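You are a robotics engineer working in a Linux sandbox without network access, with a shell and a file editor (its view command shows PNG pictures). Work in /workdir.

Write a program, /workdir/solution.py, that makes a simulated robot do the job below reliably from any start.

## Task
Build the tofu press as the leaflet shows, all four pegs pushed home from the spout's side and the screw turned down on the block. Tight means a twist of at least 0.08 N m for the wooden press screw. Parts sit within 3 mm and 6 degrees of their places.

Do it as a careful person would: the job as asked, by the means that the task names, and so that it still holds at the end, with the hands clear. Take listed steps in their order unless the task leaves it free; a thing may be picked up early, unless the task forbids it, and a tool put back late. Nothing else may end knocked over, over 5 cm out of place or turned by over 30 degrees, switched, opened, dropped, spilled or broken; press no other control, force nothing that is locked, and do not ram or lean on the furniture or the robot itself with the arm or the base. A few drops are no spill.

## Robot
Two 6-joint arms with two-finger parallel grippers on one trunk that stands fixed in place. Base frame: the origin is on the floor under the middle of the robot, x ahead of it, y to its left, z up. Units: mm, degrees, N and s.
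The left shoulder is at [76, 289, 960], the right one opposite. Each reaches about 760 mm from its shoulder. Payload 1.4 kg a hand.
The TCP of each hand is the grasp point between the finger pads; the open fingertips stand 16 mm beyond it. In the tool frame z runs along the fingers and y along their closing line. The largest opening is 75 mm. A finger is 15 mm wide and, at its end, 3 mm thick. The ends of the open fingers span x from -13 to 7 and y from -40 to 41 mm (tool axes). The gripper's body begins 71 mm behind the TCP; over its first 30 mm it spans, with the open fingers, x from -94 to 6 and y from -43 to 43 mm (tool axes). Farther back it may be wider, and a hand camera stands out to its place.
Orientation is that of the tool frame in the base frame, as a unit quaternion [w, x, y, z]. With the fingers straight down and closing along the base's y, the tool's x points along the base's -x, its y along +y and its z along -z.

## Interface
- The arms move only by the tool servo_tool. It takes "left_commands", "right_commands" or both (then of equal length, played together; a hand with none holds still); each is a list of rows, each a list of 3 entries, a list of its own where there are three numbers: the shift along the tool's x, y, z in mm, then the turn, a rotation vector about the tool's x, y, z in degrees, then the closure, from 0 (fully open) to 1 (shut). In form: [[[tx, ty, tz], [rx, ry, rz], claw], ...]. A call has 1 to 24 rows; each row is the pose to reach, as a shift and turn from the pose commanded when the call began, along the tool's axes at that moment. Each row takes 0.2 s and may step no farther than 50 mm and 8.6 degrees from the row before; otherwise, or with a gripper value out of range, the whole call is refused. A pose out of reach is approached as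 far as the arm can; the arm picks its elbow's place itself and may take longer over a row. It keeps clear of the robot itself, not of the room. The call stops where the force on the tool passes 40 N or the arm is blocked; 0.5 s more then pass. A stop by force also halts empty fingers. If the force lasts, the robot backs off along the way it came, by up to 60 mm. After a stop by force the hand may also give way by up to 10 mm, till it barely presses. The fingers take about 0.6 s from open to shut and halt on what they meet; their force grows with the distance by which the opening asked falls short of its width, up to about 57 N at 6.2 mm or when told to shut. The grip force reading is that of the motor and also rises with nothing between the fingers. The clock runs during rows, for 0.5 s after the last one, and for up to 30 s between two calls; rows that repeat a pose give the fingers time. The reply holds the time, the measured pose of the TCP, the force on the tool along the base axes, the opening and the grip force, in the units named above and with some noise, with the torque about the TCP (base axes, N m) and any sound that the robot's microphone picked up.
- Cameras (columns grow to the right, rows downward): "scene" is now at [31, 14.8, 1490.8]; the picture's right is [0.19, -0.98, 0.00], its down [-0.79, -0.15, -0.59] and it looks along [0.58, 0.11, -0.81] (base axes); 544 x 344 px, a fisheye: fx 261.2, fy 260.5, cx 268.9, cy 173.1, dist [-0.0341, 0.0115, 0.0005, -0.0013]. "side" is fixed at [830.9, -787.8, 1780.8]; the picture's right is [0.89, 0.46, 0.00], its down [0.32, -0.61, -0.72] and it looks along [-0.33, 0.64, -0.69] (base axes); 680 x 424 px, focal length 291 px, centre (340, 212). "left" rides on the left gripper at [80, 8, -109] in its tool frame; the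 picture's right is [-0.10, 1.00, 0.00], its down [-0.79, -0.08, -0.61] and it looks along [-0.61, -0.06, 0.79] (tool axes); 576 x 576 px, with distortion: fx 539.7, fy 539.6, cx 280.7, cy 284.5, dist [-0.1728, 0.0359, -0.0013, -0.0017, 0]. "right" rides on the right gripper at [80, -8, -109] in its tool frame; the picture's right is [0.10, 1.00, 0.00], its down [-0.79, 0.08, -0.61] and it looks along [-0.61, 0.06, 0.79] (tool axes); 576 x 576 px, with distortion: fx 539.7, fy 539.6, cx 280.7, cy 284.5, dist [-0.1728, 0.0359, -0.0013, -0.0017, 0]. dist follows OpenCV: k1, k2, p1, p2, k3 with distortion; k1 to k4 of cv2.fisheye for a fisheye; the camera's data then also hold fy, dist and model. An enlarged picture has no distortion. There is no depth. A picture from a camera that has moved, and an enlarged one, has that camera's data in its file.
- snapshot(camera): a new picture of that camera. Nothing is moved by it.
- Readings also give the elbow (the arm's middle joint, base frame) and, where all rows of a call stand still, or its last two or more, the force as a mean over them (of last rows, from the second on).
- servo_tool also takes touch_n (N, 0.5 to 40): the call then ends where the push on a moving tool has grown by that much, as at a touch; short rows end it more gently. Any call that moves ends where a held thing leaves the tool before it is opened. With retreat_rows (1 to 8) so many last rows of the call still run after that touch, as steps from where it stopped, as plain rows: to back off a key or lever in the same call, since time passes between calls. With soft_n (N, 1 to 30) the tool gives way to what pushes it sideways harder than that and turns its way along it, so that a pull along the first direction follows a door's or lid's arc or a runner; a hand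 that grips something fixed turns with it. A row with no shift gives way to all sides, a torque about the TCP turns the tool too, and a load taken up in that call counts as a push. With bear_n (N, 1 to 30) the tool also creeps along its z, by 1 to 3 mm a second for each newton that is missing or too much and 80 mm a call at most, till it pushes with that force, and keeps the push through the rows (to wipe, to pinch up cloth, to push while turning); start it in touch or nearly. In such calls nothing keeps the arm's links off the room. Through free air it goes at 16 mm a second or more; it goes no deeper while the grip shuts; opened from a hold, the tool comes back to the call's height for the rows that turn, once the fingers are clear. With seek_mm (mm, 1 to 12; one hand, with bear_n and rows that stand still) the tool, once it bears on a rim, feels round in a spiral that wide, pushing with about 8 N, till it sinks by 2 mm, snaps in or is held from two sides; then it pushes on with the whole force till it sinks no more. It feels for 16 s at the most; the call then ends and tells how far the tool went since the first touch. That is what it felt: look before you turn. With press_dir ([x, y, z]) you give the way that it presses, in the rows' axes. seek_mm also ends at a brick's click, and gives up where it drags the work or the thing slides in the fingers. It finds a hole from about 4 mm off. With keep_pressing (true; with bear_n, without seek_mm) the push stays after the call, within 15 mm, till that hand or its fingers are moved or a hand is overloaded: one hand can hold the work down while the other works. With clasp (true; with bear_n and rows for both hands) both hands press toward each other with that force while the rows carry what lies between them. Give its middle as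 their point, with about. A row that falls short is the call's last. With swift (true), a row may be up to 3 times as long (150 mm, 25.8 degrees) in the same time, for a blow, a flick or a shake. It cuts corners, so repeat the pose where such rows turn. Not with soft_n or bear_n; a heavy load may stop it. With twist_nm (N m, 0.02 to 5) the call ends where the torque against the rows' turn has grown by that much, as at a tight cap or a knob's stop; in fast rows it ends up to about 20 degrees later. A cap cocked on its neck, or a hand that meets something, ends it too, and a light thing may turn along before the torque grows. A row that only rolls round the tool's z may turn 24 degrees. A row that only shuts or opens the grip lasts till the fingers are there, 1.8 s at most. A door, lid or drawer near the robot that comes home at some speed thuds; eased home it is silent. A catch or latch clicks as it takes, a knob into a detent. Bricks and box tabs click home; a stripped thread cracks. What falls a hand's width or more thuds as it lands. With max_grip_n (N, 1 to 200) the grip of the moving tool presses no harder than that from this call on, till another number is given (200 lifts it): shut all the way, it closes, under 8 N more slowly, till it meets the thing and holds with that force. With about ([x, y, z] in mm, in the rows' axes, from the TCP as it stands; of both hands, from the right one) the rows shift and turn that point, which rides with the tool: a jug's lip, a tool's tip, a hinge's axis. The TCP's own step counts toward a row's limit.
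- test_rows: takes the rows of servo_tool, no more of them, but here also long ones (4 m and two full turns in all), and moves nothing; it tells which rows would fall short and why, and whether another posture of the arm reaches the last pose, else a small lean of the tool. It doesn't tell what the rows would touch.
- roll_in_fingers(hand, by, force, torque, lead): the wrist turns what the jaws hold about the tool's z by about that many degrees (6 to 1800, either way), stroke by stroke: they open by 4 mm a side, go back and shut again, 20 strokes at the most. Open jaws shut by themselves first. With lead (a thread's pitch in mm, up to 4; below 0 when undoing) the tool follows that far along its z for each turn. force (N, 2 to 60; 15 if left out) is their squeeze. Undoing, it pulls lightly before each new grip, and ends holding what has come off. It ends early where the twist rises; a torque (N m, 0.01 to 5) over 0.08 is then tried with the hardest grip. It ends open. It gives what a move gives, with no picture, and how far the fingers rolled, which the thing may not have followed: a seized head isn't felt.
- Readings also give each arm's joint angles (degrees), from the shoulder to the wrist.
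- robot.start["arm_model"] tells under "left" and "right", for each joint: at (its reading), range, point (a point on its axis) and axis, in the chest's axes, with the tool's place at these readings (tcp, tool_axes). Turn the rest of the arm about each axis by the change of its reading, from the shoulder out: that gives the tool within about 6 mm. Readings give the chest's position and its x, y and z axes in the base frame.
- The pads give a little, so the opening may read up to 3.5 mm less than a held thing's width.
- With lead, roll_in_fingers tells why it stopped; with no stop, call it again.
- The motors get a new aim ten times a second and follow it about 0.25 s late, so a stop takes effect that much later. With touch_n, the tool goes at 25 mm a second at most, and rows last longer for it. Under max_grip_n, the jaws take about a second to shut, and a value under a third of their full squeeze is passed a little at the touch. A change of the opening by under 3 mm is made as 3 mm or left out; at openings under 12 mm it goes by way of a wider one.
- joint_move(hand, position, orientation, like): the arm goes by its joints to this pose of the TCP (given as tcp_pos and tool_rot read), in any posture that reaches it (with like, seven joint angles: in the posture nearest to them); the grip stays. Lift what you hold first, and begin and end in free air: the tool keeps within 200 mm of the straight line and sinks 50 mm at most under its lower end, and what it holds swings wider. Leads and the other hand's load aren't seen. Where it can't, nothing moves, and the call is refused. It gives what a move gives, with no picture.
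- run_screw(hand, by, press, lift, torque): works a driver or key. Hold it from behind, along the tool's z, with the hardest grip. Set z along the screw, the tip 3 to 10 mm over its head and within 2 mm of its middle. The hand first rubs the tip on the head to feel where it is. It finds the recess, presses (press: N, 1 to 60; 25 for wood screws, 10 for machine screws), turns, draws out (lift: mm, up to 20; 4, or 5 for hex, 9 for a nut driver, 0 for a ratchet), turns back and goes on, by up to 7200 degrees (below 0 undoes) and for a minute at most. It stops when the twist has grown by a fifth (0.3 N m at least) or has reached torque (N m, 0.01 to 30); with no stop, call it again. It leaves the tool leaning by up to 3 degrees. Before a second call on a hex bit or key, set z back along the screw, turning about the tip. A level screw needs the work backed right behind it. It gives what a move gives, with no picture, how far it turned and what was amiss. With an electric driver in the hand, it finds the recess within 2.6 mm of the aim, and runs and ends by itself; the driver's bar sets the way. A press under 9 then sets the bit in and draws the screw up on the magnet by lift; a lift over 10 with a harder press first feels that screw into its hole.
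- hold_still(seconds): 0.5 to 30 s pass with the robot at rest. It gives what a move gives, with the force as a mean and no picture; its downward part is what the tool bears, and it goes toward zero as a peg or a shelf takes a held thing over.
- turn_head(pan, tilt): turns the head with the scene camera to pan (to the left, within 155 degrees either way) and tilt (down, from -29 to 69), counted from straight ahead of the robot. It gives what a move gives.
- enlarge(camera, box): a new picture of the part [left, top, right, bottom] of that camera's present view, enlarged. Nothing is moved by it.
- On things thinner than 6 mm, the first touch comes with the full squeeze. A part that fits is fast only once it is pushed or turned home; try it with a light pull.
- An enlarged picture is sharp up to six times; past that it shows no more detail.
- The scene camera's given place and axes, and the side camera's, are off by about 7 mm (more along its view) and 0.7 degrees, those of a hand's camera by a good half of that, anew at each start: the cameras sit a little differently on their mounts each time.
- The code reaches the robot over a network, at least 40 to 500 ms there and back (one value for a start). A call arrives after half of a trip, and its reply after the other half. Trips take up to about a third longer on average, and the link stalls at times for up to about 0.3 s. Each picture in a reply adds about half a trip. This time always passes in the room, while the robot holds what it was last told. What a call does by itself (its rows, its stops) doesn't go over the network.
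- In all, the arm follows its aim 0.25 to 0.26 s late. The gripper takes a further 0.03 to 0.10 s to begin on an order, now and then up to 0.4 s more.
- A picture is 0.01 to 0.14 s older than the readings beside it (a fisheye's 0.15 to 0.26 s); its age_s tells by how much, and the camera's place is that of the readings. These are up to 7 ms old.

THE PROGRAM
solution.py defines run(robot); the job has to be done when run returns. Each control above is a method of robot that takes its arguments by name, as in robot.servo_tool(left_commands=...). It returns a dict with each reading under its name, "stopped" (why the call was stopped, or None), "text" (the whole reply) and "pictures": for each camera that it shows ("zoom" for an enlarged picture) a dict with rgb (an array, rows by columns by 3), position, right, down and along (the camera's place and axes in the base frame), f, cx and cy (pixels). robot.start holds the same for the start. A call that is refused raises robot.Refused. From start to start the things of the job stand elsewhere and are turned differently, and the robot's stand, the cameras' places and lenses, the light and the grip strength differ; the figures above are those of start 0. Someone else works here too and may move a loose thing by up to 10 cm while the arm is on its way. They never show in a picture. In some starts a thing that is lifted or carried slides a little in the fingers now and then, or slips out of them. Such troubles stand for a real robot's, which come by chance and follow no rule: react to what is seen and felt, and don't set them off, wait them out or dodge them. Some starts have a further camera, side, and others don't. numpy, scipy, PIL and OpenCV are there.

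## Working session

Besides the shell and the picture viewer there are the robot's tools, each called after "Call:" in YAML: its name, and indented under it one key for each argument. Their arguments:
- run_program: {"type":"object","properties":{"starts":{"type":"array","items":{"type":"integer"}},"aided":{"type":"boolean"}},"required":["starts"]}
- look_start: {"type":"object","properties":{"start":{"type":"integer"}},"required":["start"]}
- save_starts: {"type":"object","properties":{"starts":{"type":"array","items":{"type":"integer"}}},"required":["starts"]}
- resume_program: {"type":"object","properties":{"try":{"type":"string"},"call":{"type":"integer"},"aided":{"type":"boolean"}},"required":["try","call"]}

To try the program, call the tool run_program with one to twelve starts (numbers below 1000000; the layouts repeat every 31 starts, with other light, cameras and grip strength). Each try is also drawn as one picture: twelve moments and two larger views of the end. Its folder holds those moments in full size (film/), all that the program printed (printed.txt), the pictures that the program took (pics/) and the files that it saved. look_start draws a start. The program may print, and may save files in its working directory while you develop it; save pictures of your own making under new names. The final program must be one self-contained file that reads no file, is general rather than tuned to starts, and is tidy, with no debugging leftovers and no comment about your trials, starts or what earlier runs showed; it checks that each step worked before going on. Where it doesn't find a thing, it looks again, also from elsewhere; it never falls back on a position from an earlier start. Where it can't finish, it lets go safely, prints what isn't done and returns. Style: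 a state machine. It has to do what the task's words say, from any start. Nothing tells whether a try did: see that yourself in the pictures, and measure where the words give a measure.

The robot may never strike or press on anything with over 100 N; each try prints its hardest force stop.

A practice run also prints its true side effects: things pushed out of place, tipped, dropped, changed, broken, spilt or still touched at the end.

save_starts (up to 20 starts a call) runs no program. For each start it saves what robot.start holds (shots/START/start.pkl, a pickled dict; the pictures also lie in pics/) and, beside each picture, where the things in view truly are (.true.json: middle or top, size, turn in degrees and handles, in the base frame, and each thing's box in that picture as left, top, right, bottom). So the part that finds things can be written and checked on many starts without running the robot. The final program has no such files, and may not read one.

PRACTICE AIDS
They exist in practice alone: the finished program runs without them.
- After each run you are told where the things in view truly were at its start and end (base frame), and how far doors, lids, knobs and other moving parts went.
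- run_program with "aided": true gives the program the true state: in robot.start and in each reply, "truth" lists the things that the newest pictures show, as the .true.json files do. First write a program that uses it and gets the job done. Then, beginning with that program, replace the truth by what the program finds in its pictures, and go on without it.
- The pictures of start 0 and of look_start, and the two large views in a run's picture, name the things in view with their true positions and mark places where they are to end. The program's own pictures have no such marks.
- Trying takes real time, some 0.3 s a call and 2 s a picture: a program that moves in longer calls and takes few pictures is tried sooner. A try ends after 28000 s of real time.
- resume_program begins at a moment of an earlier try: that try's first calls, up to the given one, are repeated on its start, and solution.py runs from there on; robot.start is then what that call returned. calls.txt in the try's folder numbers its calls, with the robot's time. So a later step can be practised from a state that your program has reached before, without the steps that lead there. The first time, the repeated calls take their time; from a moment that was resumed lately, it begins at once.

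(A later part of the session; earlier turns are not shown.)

```bash
cd /workdir; cat src/10_geometry.py src/20_parts.py src/30_belief.py
```

```text
import itertools

import cv2
import numpy as np
from scipy.spatial.transform import Rotation

cv2.setNumThreads(1)
EYE = np.eye(3)
EX, EY, EZ = EYE


# ---------------------------------------------------------------- rigid motions

def vec(*values):
    return np.array(values, float)


def unit(v):
    return v / np.maximum(np.linalg.norm(v, axis=-1, keepdims=True), 1e-9)


def turn(v):
    """Rotation matrix of a rotation vector in degrees."""
    return cv2.Rodrigues(np.radians(np.asarray(v, float)))[0]


def turn_of(R):
    """Rotation vector, in degrees, of a rotation matrix."""
    return np.degrees(Rotation.from_matrix(R[..., :3, :3]).as_rotvec())


def frame(p=(0, 0, 0), R=EYE):
    T = np.eye(4)
    T[:3, :3], T[:3, 3] = R, p
    return T


def inverse(T):
    return frame(-T[:3, :3].T @ T[:3, 3], T[:3, :3].T)


def carry(T, points):
    return points @ T[:3, :3].T + T[:3, 3]


def shifted(T, v):
    return frame(T[:3, 3] + v, T[:3, :3])


def turned(T, v, pivot=None):
    pivot = T[:3, 3] if pivot is None else pivot
    R = turn(v)
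    return frame(pivot + R @ (T[:3, 3] - pivot), R @ T[:3, :3])


def gap(a, b):
    """Shift and turn that lead from pose a to pose b."""
    return b[:3, 3] - a[:3, 3], turn_of(b[:3, :3] @ a[:3, :3].T)


def between(a, b, share):
    shift, rot = gap(a, b)
    return shifted(turned(a, rot * share), shift * share)


def skew(v):
    return np.array([[0, -v[2], v[1]], [v[2], 0, -v[0]], [-v[1], v[0], 0.0]])


def heading(v):
    return np.degrees(np.arctan2(v[1], v[0]))


def length(v):
    return float(np.linalg.norm(v))


# ---------------------------------------------------------------- shapes

def box(x, y, z):
    """Corners of a box; a single number stands for a span about zero."""
    return np.array([(-s, s) if np.isscalar(s) else sorted(s) for s in (x, y, z)], float).T


class Shape:
    """Boxes less cut-out boxes, with round rods and the rims of drilled holes.

    A rod is (axis, start point, length, radius at the start, radius at the end);
    a rim is (axis, centre, radius, sign of the face's normal).
    """
    STEP = 1.5

    def __init__(self, tint, add=(), cut=(), rods=(), rims=(), rounding=0.0):
        self.tint, self.rods, self.rounding = tint, rods, rounding
        self.boxes = np.zeros((0, 2, 3))
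        rows = self._carve(np.array(add), np.array(cut).reshape(-1, 2, 3)) if add else []
        for axis, centre, radius, sign in rims:
            rows.append(self._circle(axis, centre, radius, sign, -1))
        self.hull = list(self.boxes)
        for axis, start, size, r0, r1 in rods:
            end = start + EYE[axis] * size
            for point, radius, sign in ((start, r0, -1), (end, r1, 1)):
                if not any(a == axis and length(s + EYE[a] * n * (sign < 0) - point) < 0.1
                           and abs((q1 if sign < 0 else q0) - radius) < 0.1 for a, s, n, q0, q1 in rods):
                    rows.append(self._circle(axis, point, radius, sign, 1))
            side = (1 - EYE[axis]) * max(r0, r1)
            self.hull.append(np.array([start - side, end + side]))
        self.hull = np.array(self.hull)
        self.lo, self.hi = self.hull[:, 0].min(0), self.hull[:, 1].max(0)
        self.corners = np.array(list(itertools.product(*zip(self.lo, self.hi))))
        self.edges = np.vstack(rows)

    @staticmethod
    def _rows(points, tangent, first, second, convex):
        """Edge samples: point, tangent, both faces' normals, convexity, running number."""
        rows = np.zeros((len(points), 14))
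        rows[:, 0:3], rows[:, 3:6], rows[:, 6:9], rows[:, 9:12] = points, tangent, first, second
        rows[:, 12], rows[:, 13] = convex, np.arange(len(points))
        return rows

    def _circle(self, axis, centre, radius, sign, outward):
        angle = np.linspace(0, 2 * np.pi, int(2 * np.pi * radius / self.STEP), endpoint=False)[:, None]
        radial = np.cos(angle) * EYE[(axis + 1) % 3] + np.sin(angle) * EYE[(axis + 2) % 3]
        return self._rows(centre + radius * radial, np.cross(EYE[axis], radial), sign * EYE[axis], outward * radial, 1)

    def _carve(self, add, cut):
        grid = [np.unique(np.concatenate([add[:, :, a].ravel(), cut[:, :, a].ravel()])) for a in range(3)]
        middles = np.stack(np.meshgrid(*[(g[1:] + g[:-1]) / 2 for g in grid], indexing="ij"), -1)[..., None, :]
        full = (((middles > add[:, 0]) & (middles < add[:, 1])).all(-1).any(-1)
                & ~((middles > cut[:, 0]) & (middles < cut[:, 1])).all(-1).any(-1))
        todo, boxes = full.copy(), []
        while todo.any():
            lo = np.argwhere(todo)[0]
            hi = lo + 1
            for a in (1, 0, 2):
                for end, step in ((hi, 1), (lo, -1)):
                    while 0 <= end[a] + step <= full.shape[a]:
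                        end[a] += step
                        if not full[tuple(map(slice, lo, hi))].all():
                            end[a] -= step
                            break
            todo[tuple(map(slice, lo, hi))] = False
            boxes.append([[grid[a][end[a]] for a in range(3)] for end in (lo, hi)])
        self.boxes = np.array(boxes)
        rows, padded = [], np.pad(full, 1)
        for a in range(3):
            b, c = (a + 1) % 3, (a + 2) % 3
            cells = padded.transpose(a, b, c)[1:-1]
            for j, k in itertools.product(range(len(grid[b])), range(len(grid[c]))):
                around = cells[:, j:j + 2, k:k + 2].reshape(-1, 4)
                for code, run in itertools.groupby(range(len(around)), lambda i: tuple(around[i])):
                    run = list(run)
                    if sum(code) not in (1, 3):
                        continue
                    convex = sum(code) == 1
                    odd, sign = code.index(convex), -1 if convex else 1
                    along = np.arange(grid[a][run[0]] + 1 + self.rounding,
                                      grid[a][run[-1] + 1] - 0.99 - self.rounding, self.STEP)
                    points = along[:, None] * EYE[a] + grid[b][j] * EYE[b] + grid[c][k] * EYE[c]
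                    rows.append(self._rows(points, EYE[a], sign * (odd // 2 * 2 - 1) * EYE[b],
                                           sign * (odd % 2 * 2 - 1) * EYE[c], convex))
        return rows

    def outline(self, eye):
        """Edge samples that face an eye given in the shape's frame; column 12 then marks outline edges."""
        rows = self.edges
        sight = unit(eye - rows[:, :3])
        first, second = (sight * rows[:, 6:9]).sum(1), (sight * rows[:, 9:12]).sum(1)
        convex = rows[:, 12] > 0
        crease = np.minimum(first, second) > 0.06
        keep = np.where(convex, np.maximum(first, second) > 0.06, crease)
        if self.rounding:
            keep &= ~crease
        rows = rows[keep]
        rows[:, 12] = ~crease[keep]
        parts = [rows]
        for axis, start, size, r0, r1 in self.rods:
            away = (eye - start) * (1 - EYE[axis])
            if length(away) < 1.5 * max(r0, r1):
                continue
            share = np.arange(0.75, size, self.STEP)[:, None] / size
            cosine = (r0 + r1) / 2 / length(away)
            for sign in (-1, 1):
                normal = unit(away) * cosine + sign * np.sqrt(1 - cosine ** 2) * np.cross(EYE[axis], unit(away))
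                points = start + share * size * EYE[axis] + (r0 + share * (r1 - r0)) * normal
                parts.append(self._rows(points, unit(size * EYE[axis] + (r1 - r0) * normal), normal, normal, 1))
        return np.vstack(parts)

    def hides(self, eye, points):
        """Which of the points this shape hides from the eye, all in the shape's frame."""
        rays = (points - eye).astype(np.float32)
        rays[np.abs(rays) < 1e-6] = 1e-6
        hidden = np.zeros(len(points), bool)
        near = np.flatnonzero(pierced(np.array([[self.lo, self.hi]]) - eye, rays))
        rays = rays[near]
        if len(self.boxes):
            hidden[near] = pierced(self.boxes - eye, rays)
        for axis, start, size, r0, r1 in self.rods:
            flat, offset = rays * (1 - EYE[axis]), (eye - start) * (1 - EYE[axis])
            a, b = (flat * flat).sum(1), flat @ offset
            root = b * b - a * (offset @ offset - (min(r0, r1) - 0.2) ** 2)
            spread = np.sqrt(np.maximum(root, 0))
            ends = (start[axis] + vec(0, size)[:, None] - eye[axis]) / rays[:, axis]
            enter, leave = np.maximum((-b - spread) / a, ends.min(0)), np.minimum((-b + spread) / a, ends.max(0))
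            hidden[near] |= (root > 0) & (enter < leave) & (enter < 1) & (leave > 0)
        return hidden

    def distance(self, points):
        """Distance of points from the shape's solid, below zero inside."""
        best = np.full(len(points), np.inf)
        for lo, hi in self.boxes:
            best = np.minimum(best, outside(np.maximum(lo - points, points - hi)))
        for axis, start, size, r0, r1 in self.rods:
            offset = points - start
            radial = np.linalg.norm(offset * (1 - EYE[axis]), axis=1) - max(r0, r1)
            best = np.minimum(best, outside(np.c_[radial, np.maximum(-offset[:, axis], offset[:, axis] - size)]))
        return best


def outside(excess):
    return np.sqrt((np.maximum(excess, 0) ** 2).sum(1)) + np.minimum(excess.max(1), 0)


def pierced(boxes, rays):
    """Which rays from the origin meet one of the boxes before their end."""
    enter, leave = np.float32(0), np.float32(1)
    for a in range(3):
        slope = 1 / rays[:, a, None]
        t0, t1 = slope * boxes[:, 0, a].astype(np.float32), slope * boxes[:, 1, a].astype(np.float32)
        enter, leave = np.maximum(enter, np.minimum(t0, t1)), np.minimum(leave, np.maximum(t0, t1))
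    return (enter < leave).any(1)


# ---------------------------------------------------------------- the kit
# Each part's frame has z up as it sits in the finished press, x away from the spout
# and y along the base. A peg's x runs from its head to its tip.

BOTH = (-1, 1)
GROOVE_X, SLOT_Y, SOCKET_Y = 46.0, 71.0, 125.0

BASE = Shape(
    "honey",
    add=[box(85, 155, (0, 24)), box((-108, -85), 12, (10, 24))]
    + [box(19, (s * 100, s * 150), (24, 62)) for s in BOTH],
    cut=[box((s * 39.5, s * 52.5), 96.5, (16, 24)) for s in BOTH]
    + [box(11, (s * 107, s * 143), (16, 62)) for s in BOTH] + [box((-108, 30), 6, (14, 24))],
    rims=[(0, vec(-19, s * SOCKET_Y, 43), 5, -1) for s in BOTH])
LONG_BOARD = Shape(
    "pale", add=[box(6, 95, (0, 68))], cut=[box(6, (s * 64.3, s * 77.7), (34, 68)) for s in BOTH],
    rims=[(0, vec(6 * s, y, z), 2, s) for s in BOTH for y in (-45, -15, 15, 45) for z in (23.1, 43.1)])
END_BOARD = Shape(
    "pale", add=[box(70, 6, (0, 60))], cut=[box((s * 39.3, s * 52.7), 6, (0, 30)) for s in BOTH],
    rims=[(1, vec(x, 6 * s, z), 2, s) for s in BOTH for x in (-20, 0, 20) for z in (16.1, 37.1)])
GRATE = Shape("brown", add=[box(39, 64, (0, 16))], cut=[box((s * 7, s * 27), 50, (0, 16)) for s in BOTH])
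LID = Shape("pale", add=[box(39, 64, (0, 10)), box(10, 45, (10, 48))],
            rods=[(2, vec(0, 0, 48), 8, 5, 5), (2, vec(0, 0, 56), 3, 5, 3.5)])
BLOCK = Shape("red", rods=[(2, vec(0, 0, 0), 26, 23, 23)])
UPRIGHT = Shape("brown", add=[box(10, 17, (0, 110)), box(10, 10, (110, 158))],
                rims=[(0, vec(10 * s, 0, z), 5, s) for s in BOTH for z in (27, 137)])
BEAM = Shape("brown", add=[box(21, 150, (0, 22))], cut=[box(11, (s * 114, s * 136), (0, 22)) for s in BOTH],
             rims=[(2, vec(0, 0, 11 + 11 * s), 9.5, s) for s in BOTH])
PEG = Shape("red", rods=[(0, vec(0, 0, 0), 22, 8.7, 8.7), (0, vec(22, 0, 0), 42, 4.3, 4.3),
                         (0, vec(64, 0, 0), 6, 4.3, 2.8)])
SCREW = Shape("red", add=[box(9, 29, (42, 64))], rounding=2.0,
              rods=[(2, vec(0, 0, 0), 4, 5, 8), (2, vec(0, 0, 4), 38, 8, 8)])


# ---------------------------------------------------------------- what is known, and how well

class Node:
    """A frame with six uncertain numbers: a shift (mm) and a turn (degrees) in its parent's axes."""

    def __init__(self, belief, name, pose, parent=None, shape=None):
        self.belief, self.name, self.pose, self.parent, self.shape = belief, name, pose, parent, shape
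        self.slot = belief.add(self)

    def world(self):
        return self.pose if self.parent is None else self.parent.world() @ self.pose

    def chain(self):
        return [self] + ([] if self.parent is None else self.parent.chain())

    def twist(self, origin):
        """Motion about an origin (mm, radians, world axes) for each of the node's six numbers."""
        axes = EYE if self.parent is None else self.parent.world()[:3, :3]
        spin = np.radians(1) * axes
        return np.block([[axes, skew(self.world()[:3, 3] - origin) @ spin], [0 * EYE, spin]])

    def nudge(self, step):
        self.pose = shifted(turned(self.pose, step[3:]), step[:3])

    def put(self, pose, doubt, parent=None):
        """Start anew from a world pose, with these standard deviations."""
        self.parent = parent
        self.pose = pose if parent is None else inverse(parent.world()) @ pose
        self.belief.cov[self.slot], self.belief.cov[:, self.slot] = 0, 0
        self.loosen(doubt)

    def loosen(self, doubt):
        self.belief.cov[self.slot, self.slot] += np.square(doubt)


class Belief:
    """One Kalman filter over the poses of the arms, the cameras and the parts."""

    def __init__(self):
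        self.nodes, self.cov = [], np.zeros((0, 0))

    def add(self, node):
        self.nodes.append(node)
        self.cov = np.pad(self.cov, (0, 6))
        slot = np.arange(len(self.cov) - 6, len(self.cov))
        self.cov[slot, slot] = 1e-6
        return slot

    def save(self):
        return [node.pose.copy() for node in self.nodes], self.cov.copy()

    def restore(self, saved):
        for node, pose in zip(self.nodes, saved[0]):
            node.pose = pose.copy()
        self.cov = saved[1].copy()

    def nudge(self, step):
        for node in self.nodes:
            if step[node.slot].any():
                node.nudge(step[node.slot])

    def relative(self, node, other, origin):
        """How a node moves against another, about an origin, for each number of the state."""
        rows = np.zeros((6, len(self.cov)))
        for sign, end in ((1, node), (-1, other)):
            for link in ([] if end is None else end.chain()):
                rows[:, link.slot] += sign * link.twist(origin)
        return rows

    def doubt(self, node, other, point):
        """Standard deviations (mm along the world's axes) of a point of one node against another."""
        rows = self.relative(node, other, point)[:3]
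        return np.sqrt(np.diag(rows @ self.cov @ rows.T))

    def gain(self, information):
        """Covariance after measurements with this information matrix."""
        cov = np.linalg.solve(np.eye(len(self.cov)) + self.cov @ information, self.cov)
        return (cov + cov.T) / 2


# ---------------------------------------------------------------- pictures

def sample(image, x, y):
    shape = x.shape
    x, y = (a.astype(np.float32).reshape(shape[0], -1) for a in (x, y))
    values = cv2.remap(image, x, y, cv2.INTER_LINEAR, borderMode=cv2.BORDER_REPLICATE)
    return values.reshape(shape + image.shape[2:])


class Picture:
    """An undistorted picture, with maps of its wooden colour and of its edges."""
    COARSE = 3

    def __init__(self, data, eye, white):
        self.eye, self.f, self.centre = eye, data["f"], vec(data["cx"], data["cy"]) - 0.5
        self.rgb = cv2.GaussianBlur(data["rgb"].astype(np.float32) / np.float32(white), (0, 0), 0.8)
        self.size = vec(*self.rgb.shape[1::-1])
        red, green, blue = cv2.split(cv2.GaussianBlur(self.rgb, (0, 0), 1.0))
        self.warmth = (red - 0.5 * green - 0.5 * blue) / (red + green + blue + 20)
        self.wood = np.clip((self.warmth - 0.015) / 0.04, 0, 1)
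        self.noise = float(np.median(np.linalg.norm(self.rgb[2::6, ::6] - self.rgb[:-2:6, ::6], axis=2)))
        self.maps = None

    def project(self, points):
        eye = self.eye.world()
        local = (points - eye[:3, 3]) @ eye[:3, :3]
        depth = np.maximum(local[..., 2:], 1.0)
        return self.centre + self.f * local[..., :2] / depth, depth[..., 0]

    def holds(self, pixels, margin=4):
        return ((pixels > margin) & (pixels < self.size - 1 - margin)).all(-1)

    def oriented(self):
        """Shrunk maps: edge strength for eight directions, then the wooden colour."""
        if self.maps is None:
            scale = 1 / self.COARSE
            small = cv2.resize(self.rgb, None, fx=scale, fy=scale, interpolation=cv2.INTER_AREA)
            gx, gy = cv2.Sobel(small, -1, 1, 0, scale=0.25), cv2.Sobel(small, -1, 0, 1, scale=0.25)
            xx, xy, yy = (gx * gx).sum(2), (gx * gy).sum(2), (gy * gy).sum(2)
            norm = xx + yy + (0.16 * small.mean(2)) ** 2 + (2 * self.noise) ** 2 + 4
            maps = []
            for angle in np.arange(8) * np.pi / 4:
                aligned = np.maximum(np.float32(np.cos(angle)) * (xx - yy) + np.float32(2 * np.sin(angle)) * xy, 0)
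                strength = (aligned / norm) ** 2
                maps.append(cv2.GaussianBlur(strength, (0, 0), 0.7) - 0.7 * cv2.blur(strength, (11, 11)))
            maps.append(cv2.resize(self.wood, small.shape[1::-1], interpolation=cv2.INTER_AREA))
            self.maps = np.array(maps, np.float32)
        return self.maps

    def edges_near(self, marks, reach):
        """Offsets along each mark's normal at which the picture has edges, and how likely each is the mark's."""
        steps = np.arange(-reach - 2, reach + 3.0)
        x, y = (marks.pixel[:, k, None] + marks.normal[:, k, None] * steps for k in (0, 1))
        dx, dy = -2 * marks.normal[:, 1:], 2 * marks.normal[:, :1]
        profile = (sample(self.rgb, x, y) + sample(self.rgb, x + dx, y + dy) + sample(self.rgb, x - dx, y - dy)) / 3
        rise = profile[:, 2:] - profile[:, :-2]
        slope = np.sqrt(np.einsum("ijk,ijk->ij", rise, rise))
        before, here, after = slope[:, :-2], slope[:, 1:-1], slope[:, 2:]
        peak = (here > before) & (here >= after)
        offsets = steps[2:-2] + 0.5 * (before - after) / np.minimum(before - 2 * here + after, -1e-3) * peak
        weight = peak * here ** 2 / (here ** 2 + (0.06 * profile[:, 2:-2, 1]) ** 2 + (1.8 * self.noise) ** 2 + 1)
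        wood = sample(self.wood, x, y)
        match = np.where(marks.wooden[:, None], wood, 1 - wood)
        weight *= 0.1 + 0.9 * match[:, :-4]
        weight *= np.where(marks.outline[:, None], 1, 0.1 + 0.9 * match[:, 4:])
        weight *= self.holds(np.stack([x[:, 2:-2], y[:, 2:-2]], -1), 2)
        best = np.argsort(-weight, axis=1)[:, :4]
        return np.take_along_axis(offsets, best, 1), np.take_along_axis(weight, best, 1)


class Marks:
    """Points on the model's edges that a picture should show."""
    SPACING = 7.0

    def __init__(self, picture, bodies, covers, margin=4):
        self.picture, self.bodies = picture, bodies
        self.origin = picture.eye.world()[:3, 3]
        poses = {body: body.world() for body in list(bodies) + list(covers)}
        poses = {body: T for body, T in poses.items() if self._in_view(carry(T, body.shape.corners), margin)}
        blocks = [np.zeros((0, 12))]
        for index, body in enumerate(bodies):
            if body in poses:
                blocks.append(self._of_body(index, body, poses[body], margin))
        rows = np.vstack(blocks)
        lifted = rows[:, 0:3] + 0.25 * rows[:, 6:9]
        for body, T in poses.items():
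            back = inverse(T)
            hidden = body.shape.hides(carry(back, self.origin), carry(back, lifted))
            if body.shape.tint == "finger" and body in bodies:
                hidden &= rows[:, 11] != bodies.index(body)
            rows, lifted = rows[~hidden], lifted[~hidden]
        self.point, self.outline, self.wooden = rows[:, 0:3], rows[:, 9] > 0, rows[:, 10] > 0
        self.owner = rows[:, 11].astype(int)
        self.pixel, self.depth = picture.project(self.point)
        along = unit(picture.project(self.point + 0.1 * rows[:, 3:6])[0] - self.pixel)
        self.normal = np.c_[-along[:, 1], along[:, 0]]
        outward = picture.project(self.point + 0.1 * rows[:, 6:9])[0] - self.pixel
        self.normal *= np.where((outward * self.normal).sum(1) < 0, -1, 1)[:, None]

    def _in_view(self, corners, margin):
        pixels, depth = self.picture.project(corners)
        return depth.max() > 20 and (pixels.max(0) > margin).all() and (pixels.min(0) < self.picture.size - margin).all()

    def _of_body(self, index, body, T, margin):
        rows = body.shape.outline(carry(inverse(T), self.origin))
        points, tangents = carry(T, rows[:, 0:3]), rows[:, 3:6] @ T[:3, :3].T
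        pixels, depth = self.picture.project(points)
        pitch = np.linalg.norm(self.picture.project(points + Shape.STEP * tangents)[0] - pixels, axis=1)
        stride = np.maximum(np.round(self.SPACING / np.maximum(pitch, 0.1)), 1)
        keep = (rows[:, 13] % stride == stride // 2) & (depth > 30) & self.picture.holds(pixels, margin)
        outward = (rows[:, 6:9] + rows[:, 9:12]) @ T[:3, :3].T
        wooden = body.shape.tint not in ("green", "finger")
        return np.c_[points, tangents, outward, rows[:, 12], np.tile([wooden, index], (len(rows), 1))][keep]

    def response(self, belief, direction, chosen=slice(None)):
        """Pixels that each mark moves along a direction for each number of the state."""
        picture, point, owner = self.picture, self.point[chosen], self.owner[chosen]
        slant = (direction * (self.pixel[chosen] - picture.centre)).sum(1) / picture.f
        gradient = np.c_[direction, -slant] @ picture.eye.world()[:3, :3].T * (picture.f / self.depth[chosen, None])
        local = np.c_[gradient, np.cross(point - self.origin, gradient)]
        rows = np.zeros((len(point), len(belief.cov)))
        for index in np.unique(owner):
            own = owner == index
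            rows[own] = local[own] @ belief.relative(self.bodies[index], picture.eye, self.origin)
        return rows


class Fit:
    """Fits the belief to the edges in one picture."""
    PIXEL = 2.5

    def __init__(self, belief, picture, bodies, covers=()):
        self.belief, self.picture, self.bodies, self.covers = belief, picture, list(bodies), covers
        self.moved = np.zeros(len(belief.cov))
        self.after = belief.cov
        self.score, self.count = {}, {}

    def _solve(self, rows, weight, residual):
        """The further step of the state that weighs these residuals against what was known before."""
        used = np.flatnonzero(np.abs(rows).sum(0) > 1e-9)
        rows, cov = rows[:, used], self.belief.cov
        information = rows.T @ (rows * weight[:, None])
        mixing = np.linalg.inv(np.eye(len(used)) + information @ cov[np.ix_(used, used)])
        spread = cov[:, used] @ mixing
        self.after = cov - spread @ information @ cov[used]
        return spread @ (rows.T @ (weight * residual) + information @ self.moved[used]) - self.moved

    def _apply(self, step):
        self.belief.nudge(step)
        self.moved += step

    def search(self, group, least=7.0):
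        """Slide and roll a group's marks over the picture, as far as they are in doubt, to where they fit best."""
        marks = Marks(self.picture, self.bodies, self.covers, margin=-10)
        chosen = np.flatnonzero(np.isin(marks.owner, [self.bodies.index(body) for body in group]))
        if len(chosen) < 12:
            return
        chosen = chosen[::len(chosen) // 260 + 1]
        pixel, normal = marks.pixel[chosen], marks.normal[chosen]
        arm = pixel - pixel.mean(0)
        radius = np.sqrt((arm ** 2).sum(1).mean())
        swirl = np.c_[-arm[:, 1], arm[:, 0]] / radius
        across, down = (marks.response(self.belief, np.tile(e, (len(chosen), 1)), chosen) for e in np.eye(2))
        modes = np.array([across.mean(0), down.mean(0), (swirl[:, 0] @ across + swirl[:, 1] @ down) / len(chosen)])
        cov = modes @ self.after @ modes.T + np.diag([least ** 2, least ** 2, 1.0])
        cell, maps = self.picture.COARSE, self.picture.oriented()
        span = np.minimum(np.ceil(2.8 * np.sqrt(np.diag(cov)[:2]) / cell), 40).astype(int)
        pad = span.max() + 30
        maps = np.pad(maps, ((0, 0), (pad, pad), (pad, pad)))
        maps[8, :pad], maps[8, -pad:], maps[8, :, :pad], maps[8, :, -pad:] = 0.6, 0.6, 0.6, 0.6
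        windows = np.lib.stride_tricks.sliding_window_view(maps, (2 * span[1] + 1, 2 * span[0] + 1), (1, 2))
        shifts = np.stack(np.meshgrid(*[np.arange(-s, s + 1.0) * cell for s in span]), -1)
        layer = np.round(np.arctan2(normal[:, 1], normal[:, 0]) * 8 / np.pi).astype(int) % 8
        sign = np.where(marks.wooden[chosen], 1, -1).astype(np.float32)
        turns = min(int(2.5 * np.sqrt(cov[2, 2]) / 4), 7)
        best = (-np.inf, None)
        for roll in np.arange(-turns, turns + 1) * 4.0:
            spot = pixel + roll * swirl
            on, inside = ((np.round((p + 0.5) / cell - 0.5).astype(int) + pad - span) for p in (spot, spot - 4 * normal))
            score = windows[layer, on[:, 1], on[:, 0]].mean(0)
            score += 0.3 * np.tensordot(sign, windows[8, inside[:, 1], inside[:, 0]], 1) / len(sign)
            offset = np.dstack([shifts, np.full(score.shape, roll)])
            score -= 0.006 * np.einsum("ijk,kl,ijl->ij", offset, np.linalg.inv(cov), offset)
            if score.max() > best[0]:
                best = (score.max(), offset.reshape(-1, 3)[score.argmax()])
        self._hold(modes, best[1])

    def _hold(self, modes, offset):
        cov = self.after
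        gain = cov @ modes.T @ np.linalg.inv(modes @ cov @ modes.T + np.diag([1.0, 1.0, 4.0]))
        self._apply(gain @ offset)
        self.after = cov - gain @ modes @ cov

    def refine(self, widths):
        """Pull the marks onto the edges near them, with ever narrower windows (pixels)."""
        for width in widths:
            marks = Marks(self.picture, self.bodies, self.covers)
            if len(marks.point) < 6:
                self.after, self.score, self.count = self.belief.cov, {}, {}
                return
            offsets, likely = self.picture.edges_near(marks, int(2.5 * width + 1))
            rows = marks.response(self.belief, marks.normal)
            step = np.zeros(len(self.moved))
            for narrow in (1.0, 0.8, 0.65):
                share = likely * np.exp(-0.5 * ((offsets - (rows @ step)[:, None]) / (width * narrow)) ** 2)
                total = share.sum(1)
                residual = (share * offsets).sum(1) / (total + 1e-9)
                step = self._solve(rows, total / (total + 0.15) / self.PIXEL ** 2, residual)
            self._apply(step)
        near = (likely * np.exp(-0.5 * ((offsets - (rows @ step)[:, None]) / 1.3) ** 2)).max(1)
        for index, body in enumerate(self.bodies):
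            self.count[body] = int((marks.owner == index).sum())
            self.score[body] = float(near[marks.owner == index].mean()) if self.count[body] else 0.0

    def total(self):
        count = sum(self.count.values())
        return sum(self.score[body] * self.count[body] for body in self.count) / max(count, 1)

    def keep(self):
        self.belief.cov = (self.after + self.after.T) / 2

    def undo(self):
        self._apply(-self.moved)
        self.after = self.belief.cov
```

```bash
cd /workdir; cat src/x_base.py src/x_kin.py src/x_log.py src/x_y.py src/e3.py dbg.py lg.py t1.py; cat build.sh; nproc; free -m
```

```text
import time, pickle
import numpy as np, cv2
from scipy.spatial.transform import Rotation as Rot
A=np.array
def quat(q): return Rot.from_quat([q[1],q[2],q[3],q[0]]).as_matrix()
def rv(v): return Rot.from_rotvec(np.radians(v)).as_matrix()
DOWN=np.diag([-1.,1,-1])
def down(yaw=0,pitch=0): return rv([0,0,yaw])@rv([0,pitch,0])@DOWN
class X:
    def __init__(s,robot):
        s.r=robot; s.last=robot.start; s.claw={'left':0,'right':0}
    def pose(s,h): return A(s.last[h+'_tcp_pos'],float),quat(s.last[h+'_tool_rot'])
    def go(s,h,p,R,claw=None,step=40,**kw):
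        p0,R0=s.pose(h)
        if claw is not None: s.claw[h]=claw
        d=R0.T@(A(p,float)-p0); w=np.degrees(Rot.from_matrix(R0.T@R).as_rotvec())
        n=int(max(np.linalg.norm(d)/step,np.linalg.norm(w)/8,1)+0.999)
        if n>24:
            s.go(h,p0+(A(p)-p0)/2,R0@rv(w/2),step=step,**kw); return s.go(h,p,R,step=step,**kw)
        rows=[[(d*(i+1)/n).tolist(),(w*(i+1)/n).tolist(),s.claw[h]] for i in range(n)]
        t=time.time()
        s.last=s.r.servo_tool(**{h+'_commands':rows},**kw)
        p1,R1=s.pose(h)
        print('go',h,np.round(p,1),'err',np.round(p1-p,1),np.round(np.degrees(Rot.from_matrix(R1@R.T).as_rotvec()),1),'F',s.last[h+'_force'],s.last['stopped'],'real %.2f'%(time.time()-t),s.last[h+'_joint angles'])
        return s.last
SIDE={'left':-1,'right':1}
LIM=A([[-148,173],[-88,118],[14,175],[-88,88],[2,178],[-118,118]],float)
def fk(h,q):
    s=SIDE[h]; Rz=rv([0,0,s*q[0]]); a=np.radians([q[1],q[1]+q[2]-13.76,q[1]+q[2]+q[3]])
    L=A([264,252.24,74.])
    W=A([60,-300.*s,960])+Rz@A([20+L@np.sin(a),0,L@np.cos(a)])
    R=Rz@rv([0,q[1]+q[2]+q[3],0])@rv([s*(q[4]-90),0,0])@rv([0,0,s*q[5]])
    return W+R@A([44,0,166.3]),R
def ik(h,p,R):
    s=SIDE[h]; W=A(p,float)-R@A([44,0,166.3])-A([60,-300.*s,960])
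    az=np.degrees(np.arctan2(W[1],W[0])); M=rv([0,0,-az])@R; z=M[:,2]
    roll=-np.degrees(np.arcsin(z[1])); pit=np.degrees(np.arctan2(z[0],z[2])); pit=(pit+30)%360-30
    N=rv([-roll,0,0])@rv([0,-pit,0])@M; q6=np.degrees(np.arctan2(N[1,0],N[0,0]))
    r=np.hypot(W[0],W[1])-20-74*np.sin(np.radians(pit)); hh=W[2]-74*np.cos(np.radians(pit)); d=np.hypot(r,hh)
    c=(d*d-264**2-252.24**2)/(2*264*252.24); e=np.degrees(np.arccos(np.clip(c,-1,1)))
    q2=np.degrees(np.arctan2(r,hh)-np.arctan2(252.24*np.sin(np.radians(e)),264+252.24*np.cos(np.radians(e))))
    q3=e+13.76
    q=A([s*az,q2,q3,pit-q2-q3,90+s*roll,s*q6])
    m=np.minimum(q-LIM[:,0],LIM[:,1]-q); m[2]=min(516.24-d,175-q3)
    return q,m.min()
CAM={'left':A([80,8,-109.]),'right':A([80,-8,-109.])}
def look(h,P,dist,elev,az=0):
    """tool pose whose camera looks at P from dist, elev deg below the horizon, heading az"""
    R=down(az,-(90-elev-37.6)); v=rv([0,0,az])@A([np.cos(np.radians(elev)),0,-np.sin(np.radians(elev))])
    return A(P,float)-dist*v-R@CAM[h],R
def proj(c,P):
    v=A(P,float)-c['position']; q=A([v@c['right'],v@c['down'],v@c['along']])
    if c.get('model')=='fisheye':
        th=np.arctan2(np.hypot(q[0],q[1]),q[2]); k=th/np.hypot(q[0],q[1])
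    else: k=1/q[2]
    return A([c['cx']+c['f']*k*q[0],c['cy']+c['f']*k*q[1]])
class Logged:
    def __init__(s,robot):
        s._r=robot; s.Refused=robot.Refused; s.start=robot.start; s._f=open('log.pkl','wb'); s._put('start',{},robot.start,0)
    def _put(s,name,kw,r,dt):
        d={k:v for k,v in r.items() if k!='pictures'}
        d['pictures']={k:dict({a:b for a,b in c.items() if a!='rgb'},jpg=cv2.imencode('.jpg',c['rgb'],[cv2.IMWRITE_JPEG_QUALITY,97,cv2.IMWRITE_JPEG_SAMPLING_FACTOR,cv2.IMWRITE_JPEG_SAMPLING_FACTOR_444])[1]) for k,c in r.get('pictures',{}).items()}
        pickle.dump((name,kw,d,dt),s._f); s._f.flush()
    def note(s,name,**kw): pickle.dump((name,kw,{},0),s._f); s._f.flush()
    def __getattr__(s,name):
        def call(**kw):
            t=time.time(); r=getattr(s._r,name)(**kw); s._put(name,kw,r,time.time()-t); return r
        return call
class Y:
    def __init__(s,robot):
        s.r=robot; s.last=robot.start; s.claw={'left':0,'right':0}
        s.cmd={h:s.pose(h) for h in SIDE}
    def pose(s,h): return A(s.last[h+'_tcp_pos'],float),quat(s.last[h+'_tool_rot'])
    def path(s,paths,**kw):
        n=max(len(p) for p in paths.values()); args={}
        for h,P in paths.items():
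            p0,R0=s.cmd[h]; P=P+[P[-1]]*(n-len(P))
            args[h+'_commands']=[[(R0.T@(p-p0)).tolist(),np.degrees(Rot.from_matrix(R0.T@R).as_rotvec()).tolist(),s.claw[h]] for p,R in P]
        s.last=s.r.servo_tool(**args,**kw)
        for h,P in paths.items():
            s.cmd[h]=P[-1] if not s.last['stopped'] else s.pose(h)
        s.r.note('cmd',cmd=dict(s.cmd))
        if s.last['stopped']: print(s.last['stopped'])
    def line(s,h,p,R,step=45):
        p0,R0=s.cmd[h]; w=np.degrees(Rot.from_matrix(R0.T@R).as_rotvec()); p=A(p,float)
        n=int(max(np.linalg.norm(p-p0)/step,np.linalg.norm(w)/8.4,1)+0.999)
        return [(p0+(p-p0)*(i+1)/n,R0@rv(w*(i+1)/n)) for i in range(n)]
    def go(s,**t):
        s.path({h:s.line(h,*v) for h,v in t.items()})
class Y:
    def __init__(s,robot):
        s.r=robot; s.last=robot.start; s.claw={'left':0,'right':0}
        s.cmd={h:s.pose(h) for h in SIDE}
    def pose(s,h): return A(s.last[h+'_tcp_pos'],float),quat(s.last[h+'_tool_rot'])
    def path(s,paths,**kw):
        n=max(len(p) for p in paths.values()); args={}
        for h,P in paths.items():
            p0,R0=s.cmd[h]; P=P+[P[-1]]*(n-len(P))
            args[h+'_commands']=[[(R0.T@(p-p0)).tolist(),np.degrees(Rot.from_matrix(R0.T@R).as_rotvec()).tolist(),s.claw[h]] for p,R in P]
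        s.last=s.r.servo_tool(**args,**kw)
        for h,P in paths.items():
            s.cmd[h]=P[-1] if not s.last['stopped'] else s.pose(h)
        s.r.note('cmd',cmd=dict(s.cmd))
        if s.last['stopped']: print(s.last['stopped'])
    def line(s,h,p,R,step=45):
        p0,R0=s.cmd[h]; w=np.degrees(Rot.from_matrix(R0.T@R).as_rotvec()); p=A(p,float)
        n=int(max(np.linalg.norm(p-p0)/step,np.linalg.norm(w)/8.4,1)+0.999)
        return [(p0+(p-p0)*(i+1)/n,R0@rv(w*(i+1)/n)) for i in range(n)]
    def go(s,**t):
        s.path({h:s.line(h,*v) for h,v in t.items()})
def run(robot):
    robot=Logged(robot); x=Y(robot); T=time.time(); rng=np.random.default_rng(int(robot.start['left_tcp_pos'][0]*10))
    park={'left':([250,500,1000],down(10)),'right':([250,-500,1000],down(-10))}
    x.go(**park)
    robot.turn_head(pan=0,tilt=52)
    r=robot.snapshot(camera='scene'); c=r['pictures']['scene']
    B=A([t['centre'] for t in r['truth'] if 'base' in t['name']][0])
    robot.enlarge(camera='scene',box=[100,90,440,260])
    for P,h in [(B+[-60,0,-20],62),(B+[-40,340,-20],62),(B+[-60,-340,-20],62)]:
        u=proj(c,P); robot.enlarge(camera='scene',box=[int(u[0]-h),int(u[1]-h),int(u[0]+h),int(u[1]+h)])
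    def shot(h): robot.enlarge(camera=h,box=[0,0,576,576])
    def rand_view(h,P,zmin):
        for k in range(3000):
            az=np.degrees(np.arctan2(P[1]+300*SIDE[h],P[0]-60))+rng.uniform(-50,50)
            p,R=look(h,P+rng.normal(size=3)*[20,30,0],rng.uniform(230,330),rng.uniform(25,65),az)
            ax=P-(p+R@CAM[h]); ax/=np.linalg.norm(ax); Q=rv(ax*rng.uniform(-50,50))
            p,R=P+Q@(p-P),Q@R
            p=p+R@A([-25,0,0])
            if p[2]>zmin and (p+R@CAM[h])[2]>zmin and p[0]<B[0]+40 and ik(h,p,R)[1]>8: return p,R
    for h,o in [('left','right'),('right','left')]:
        s=SIDE[h]
        for k in range(7):
            v=rand_view(h,B+[0,-s*90,-10],850)
            if v is None: continue
            x.go(**{h:v}); shot(h)
        p,R=x.cmd[h]
        for d in [[0,0,3],[0,0,6],[0,0,12],[0,0,6],[0,0,0],[4,0,0],[8,0,0],[0,0,0],[0,4,0],[0,8,0],[0,0,0]]:
            x.go(**{h:(p+d,R)})
            if d in([0,0,12],[0,0,0],[8,0,0],[0,8,0]): shot(h)
        for k in range(2):
            x.path({h:[(p+A([1,1,1])*a*(1 if k else -1),R) for a in [6,-5,4,-3,2,-1,0]]}); shot(h)
        for k in range(3):
            v=rand_view(h,B+[-20,-s*330,-10],870)
            if v is None: continue
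            x.go(**{h:v}); shot(h)
        x.claw[h]=0.8; x.go(**{h:x.cmd[h]}); x.go(**{h:x.cmd[h]}); shot(h); x.claw[h]=0
        x.go(**{h:(x.cmd[h][0]+[0,0,40],x.cmd[h][1])})
        x.go(**{h:park[h]})
    if abs(robot.start['left_tcp_pos'][0]-261.9)<1:
        for roll in [0,90,-90,45]:
            p=A([400,130,1200.]); ray=p-[31,15,1490]; ray/=np.linalg.norm(ray); y=np.cross([0,0,1],ray); y/=np.linalg.norm(y)
            R=np.c_[ray,y,np.cross(ray,y)]@rv([0,0,roll]); print(ik('left',p,R))
            x.go(left=([330,250,1150],down(0,-70))) if roll==0 else None
            x.go(left=(p,R))
            p,R=x.pose('left'); u=proj(c,p+R@[-30,0,-35]); h=50
            robot.enlarge(camera='scene',box=[int(u[0]-h),int(max(0,u[1]-h)),int(u[0]+h),int(max(0,u[1]-h))+2*h])
    print('total real',time.time()-T)
from prog import *
from lg import *
np.set_printoptions(precision=2,suppress=True,linewidth=170)
def cam_pose(c):
    U,_,V=np.linalg.svd(np.c_[c['right'],c['down'],c['along']]); return frame(c['position'],U@V)
def overlay(picture,bodies,covers=(),img=None,text='',scale=1):
    im=np.clip(picture.rgb,0,255) if img is None else img
    im=(255*(np.clip(im/np.percentile(im,99),0,1))**0.8).astype(np.uint8)
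    if scale!=1: im=cv2.resize(im,None,fx=scale,fy=scale,interpolation=cv2.INTER_CUBIC)
    m=Marks(picture,list(bodies),covers)
    if len(m.point):
        o,w=picture.edges_near(m,4); q=(w*np.exp(-0.5*(o/1.3)**2)).max(1)
        for p,k in zip(m.pixel,q):
            p=(p+.5)*scale-.5
            cv2.circle(im,(int(p[0]*16),int(p[1]*16)),int(14*scale**.5),(0,255,0) if k>.35 else (255,0,255),-1,cv2.LINE_AA,4)
    cv2.putText(im,text,(3,14),0,.5,(255,255,0),1)
    return im
def truth_pose(t):
    n=t['name']; c=np.array(t['centre']); y=t['yaw']; Z=lambda a: turn([0,0,a])
    if 'base' in n: s,R=BASE,Z(y+90)
    elif 'long' in n: s,R=LONG_BOARD,Z(y+90)
    elif 'short' in n: s,R=END_BOARD,Z(y)
    elif 'grate' in n: s,R=GRATE,Z(y+90)
    elif 'lid' in n: s,R=LID,Z(y+90)
    elif 'block' in n: s,R=BLOCK,Z(0)
    elif 'upright' in n: s,R=UPRIGHT,Z(y-90)@turn([0,90,0])
    elif 'beam' in n: s,R=BEAM,Z(y+90)
    elif 'peg' in n: s,R=PEG,Z(y+90)
    else: s,R=SCREW,(Z(y-90)@turn([0,90,0]) if t['tilt']>45 else Z(y+90))
    return s,frame(c-R@((s.lo+s.hi)/2),R)
def from_truth(b,truth,doubt=(.5,.5,.05,.02,.02,.4)):
    out=[]
    for t in truth:
        s,T=truth_pose(t); n=Node(b,t['name'],T,shape=s); n.loosen(doubt); out.append(n)
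    return out
import pickle,cv2,numpy as np
def load(d):
    out=[]; f=open(d if d.endswith('.pkl') else d+'/log.pkl','rb')
    while True:
        try: out.append(pickle.load(f))
        except Exception: return out
def pic(c):
    c=dict(c); c['rgb']=cv2.imdecode(c['jpg'],1); return c
def shots(L,cam=None):
    """(camera, picture, last readings)"""
    last=None; out=[]
    for n,kw,r,dt in L:
        if 'left_tcp_pos' in r: last=r
        if n=='enlarge' and (cam is None or kw['camera']==cam): out.append((kw['camera'],pic(r['pictures']['zoom']),last))
    return out
def sheet(ims,cols,name,scale=1):
    ims=[cv2.resize(i,None,fx=scale,fy=scale,interpolation=cv2.INTER_AREA if scale<1 else cv2.INTER_CUBIC) for i in ims]
    H=max(i.shape[0] for i in ims); W=max(i.shape[1] for i in ims); M=np.zeros(((len(ims)+cols-1)//cols*H,cols*W,3),np.uint8)
    for k,i in enumerate(ims): M[k//cols*H:k//cols*H+i.shape[0],k%cols*W:k%cols*W+i.shape[1]]=i
    cv2.imwrite('/workdir/pics/'+name+'.png',M[:,:,::-1])
from dbg import *
import time
L=load('runs/002_start0') if 0 else None
truth=eval([l for l in open('runs/002_start0/printed.txt') if l.startswith('truth')][0][6:])
b=Belief(); bodies=from_truth(b,truth)
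C=[pickle.load(open('runs/004_start0/h%02d.pkl'%k,'rb')) for k in range(12)]
eye=Node(b,'head',cam_pose(C[0])); eye.loosen([7,7,7,.7,.7,.7]); ims=[]
for k in [0,1,6,3,7,8,2,4,9,10,11,5]:
    t=time.time(); p=Picture(C[k],eye,(1,1,1)); F=Fit(b,p,bodies); F.search(bodies); F.refine([6,4,2.5,1.5]); F.keep()
    print(k,'%.2f %.2fs'%(F.total(),time.time()-t),gap(cam_pose(C[0]),eye.pose))
    ims.append(overlay(p,bodies))
sheet(ims[:9],3,'m')
#!/bin/bash
cd /workdir; cat src/[0-9]*.py > prog.py
2
               total        used        free      shared  buff/cache   available
Mem:            3984         348        3528          13         329        3636
Swap:              0           0           0
```

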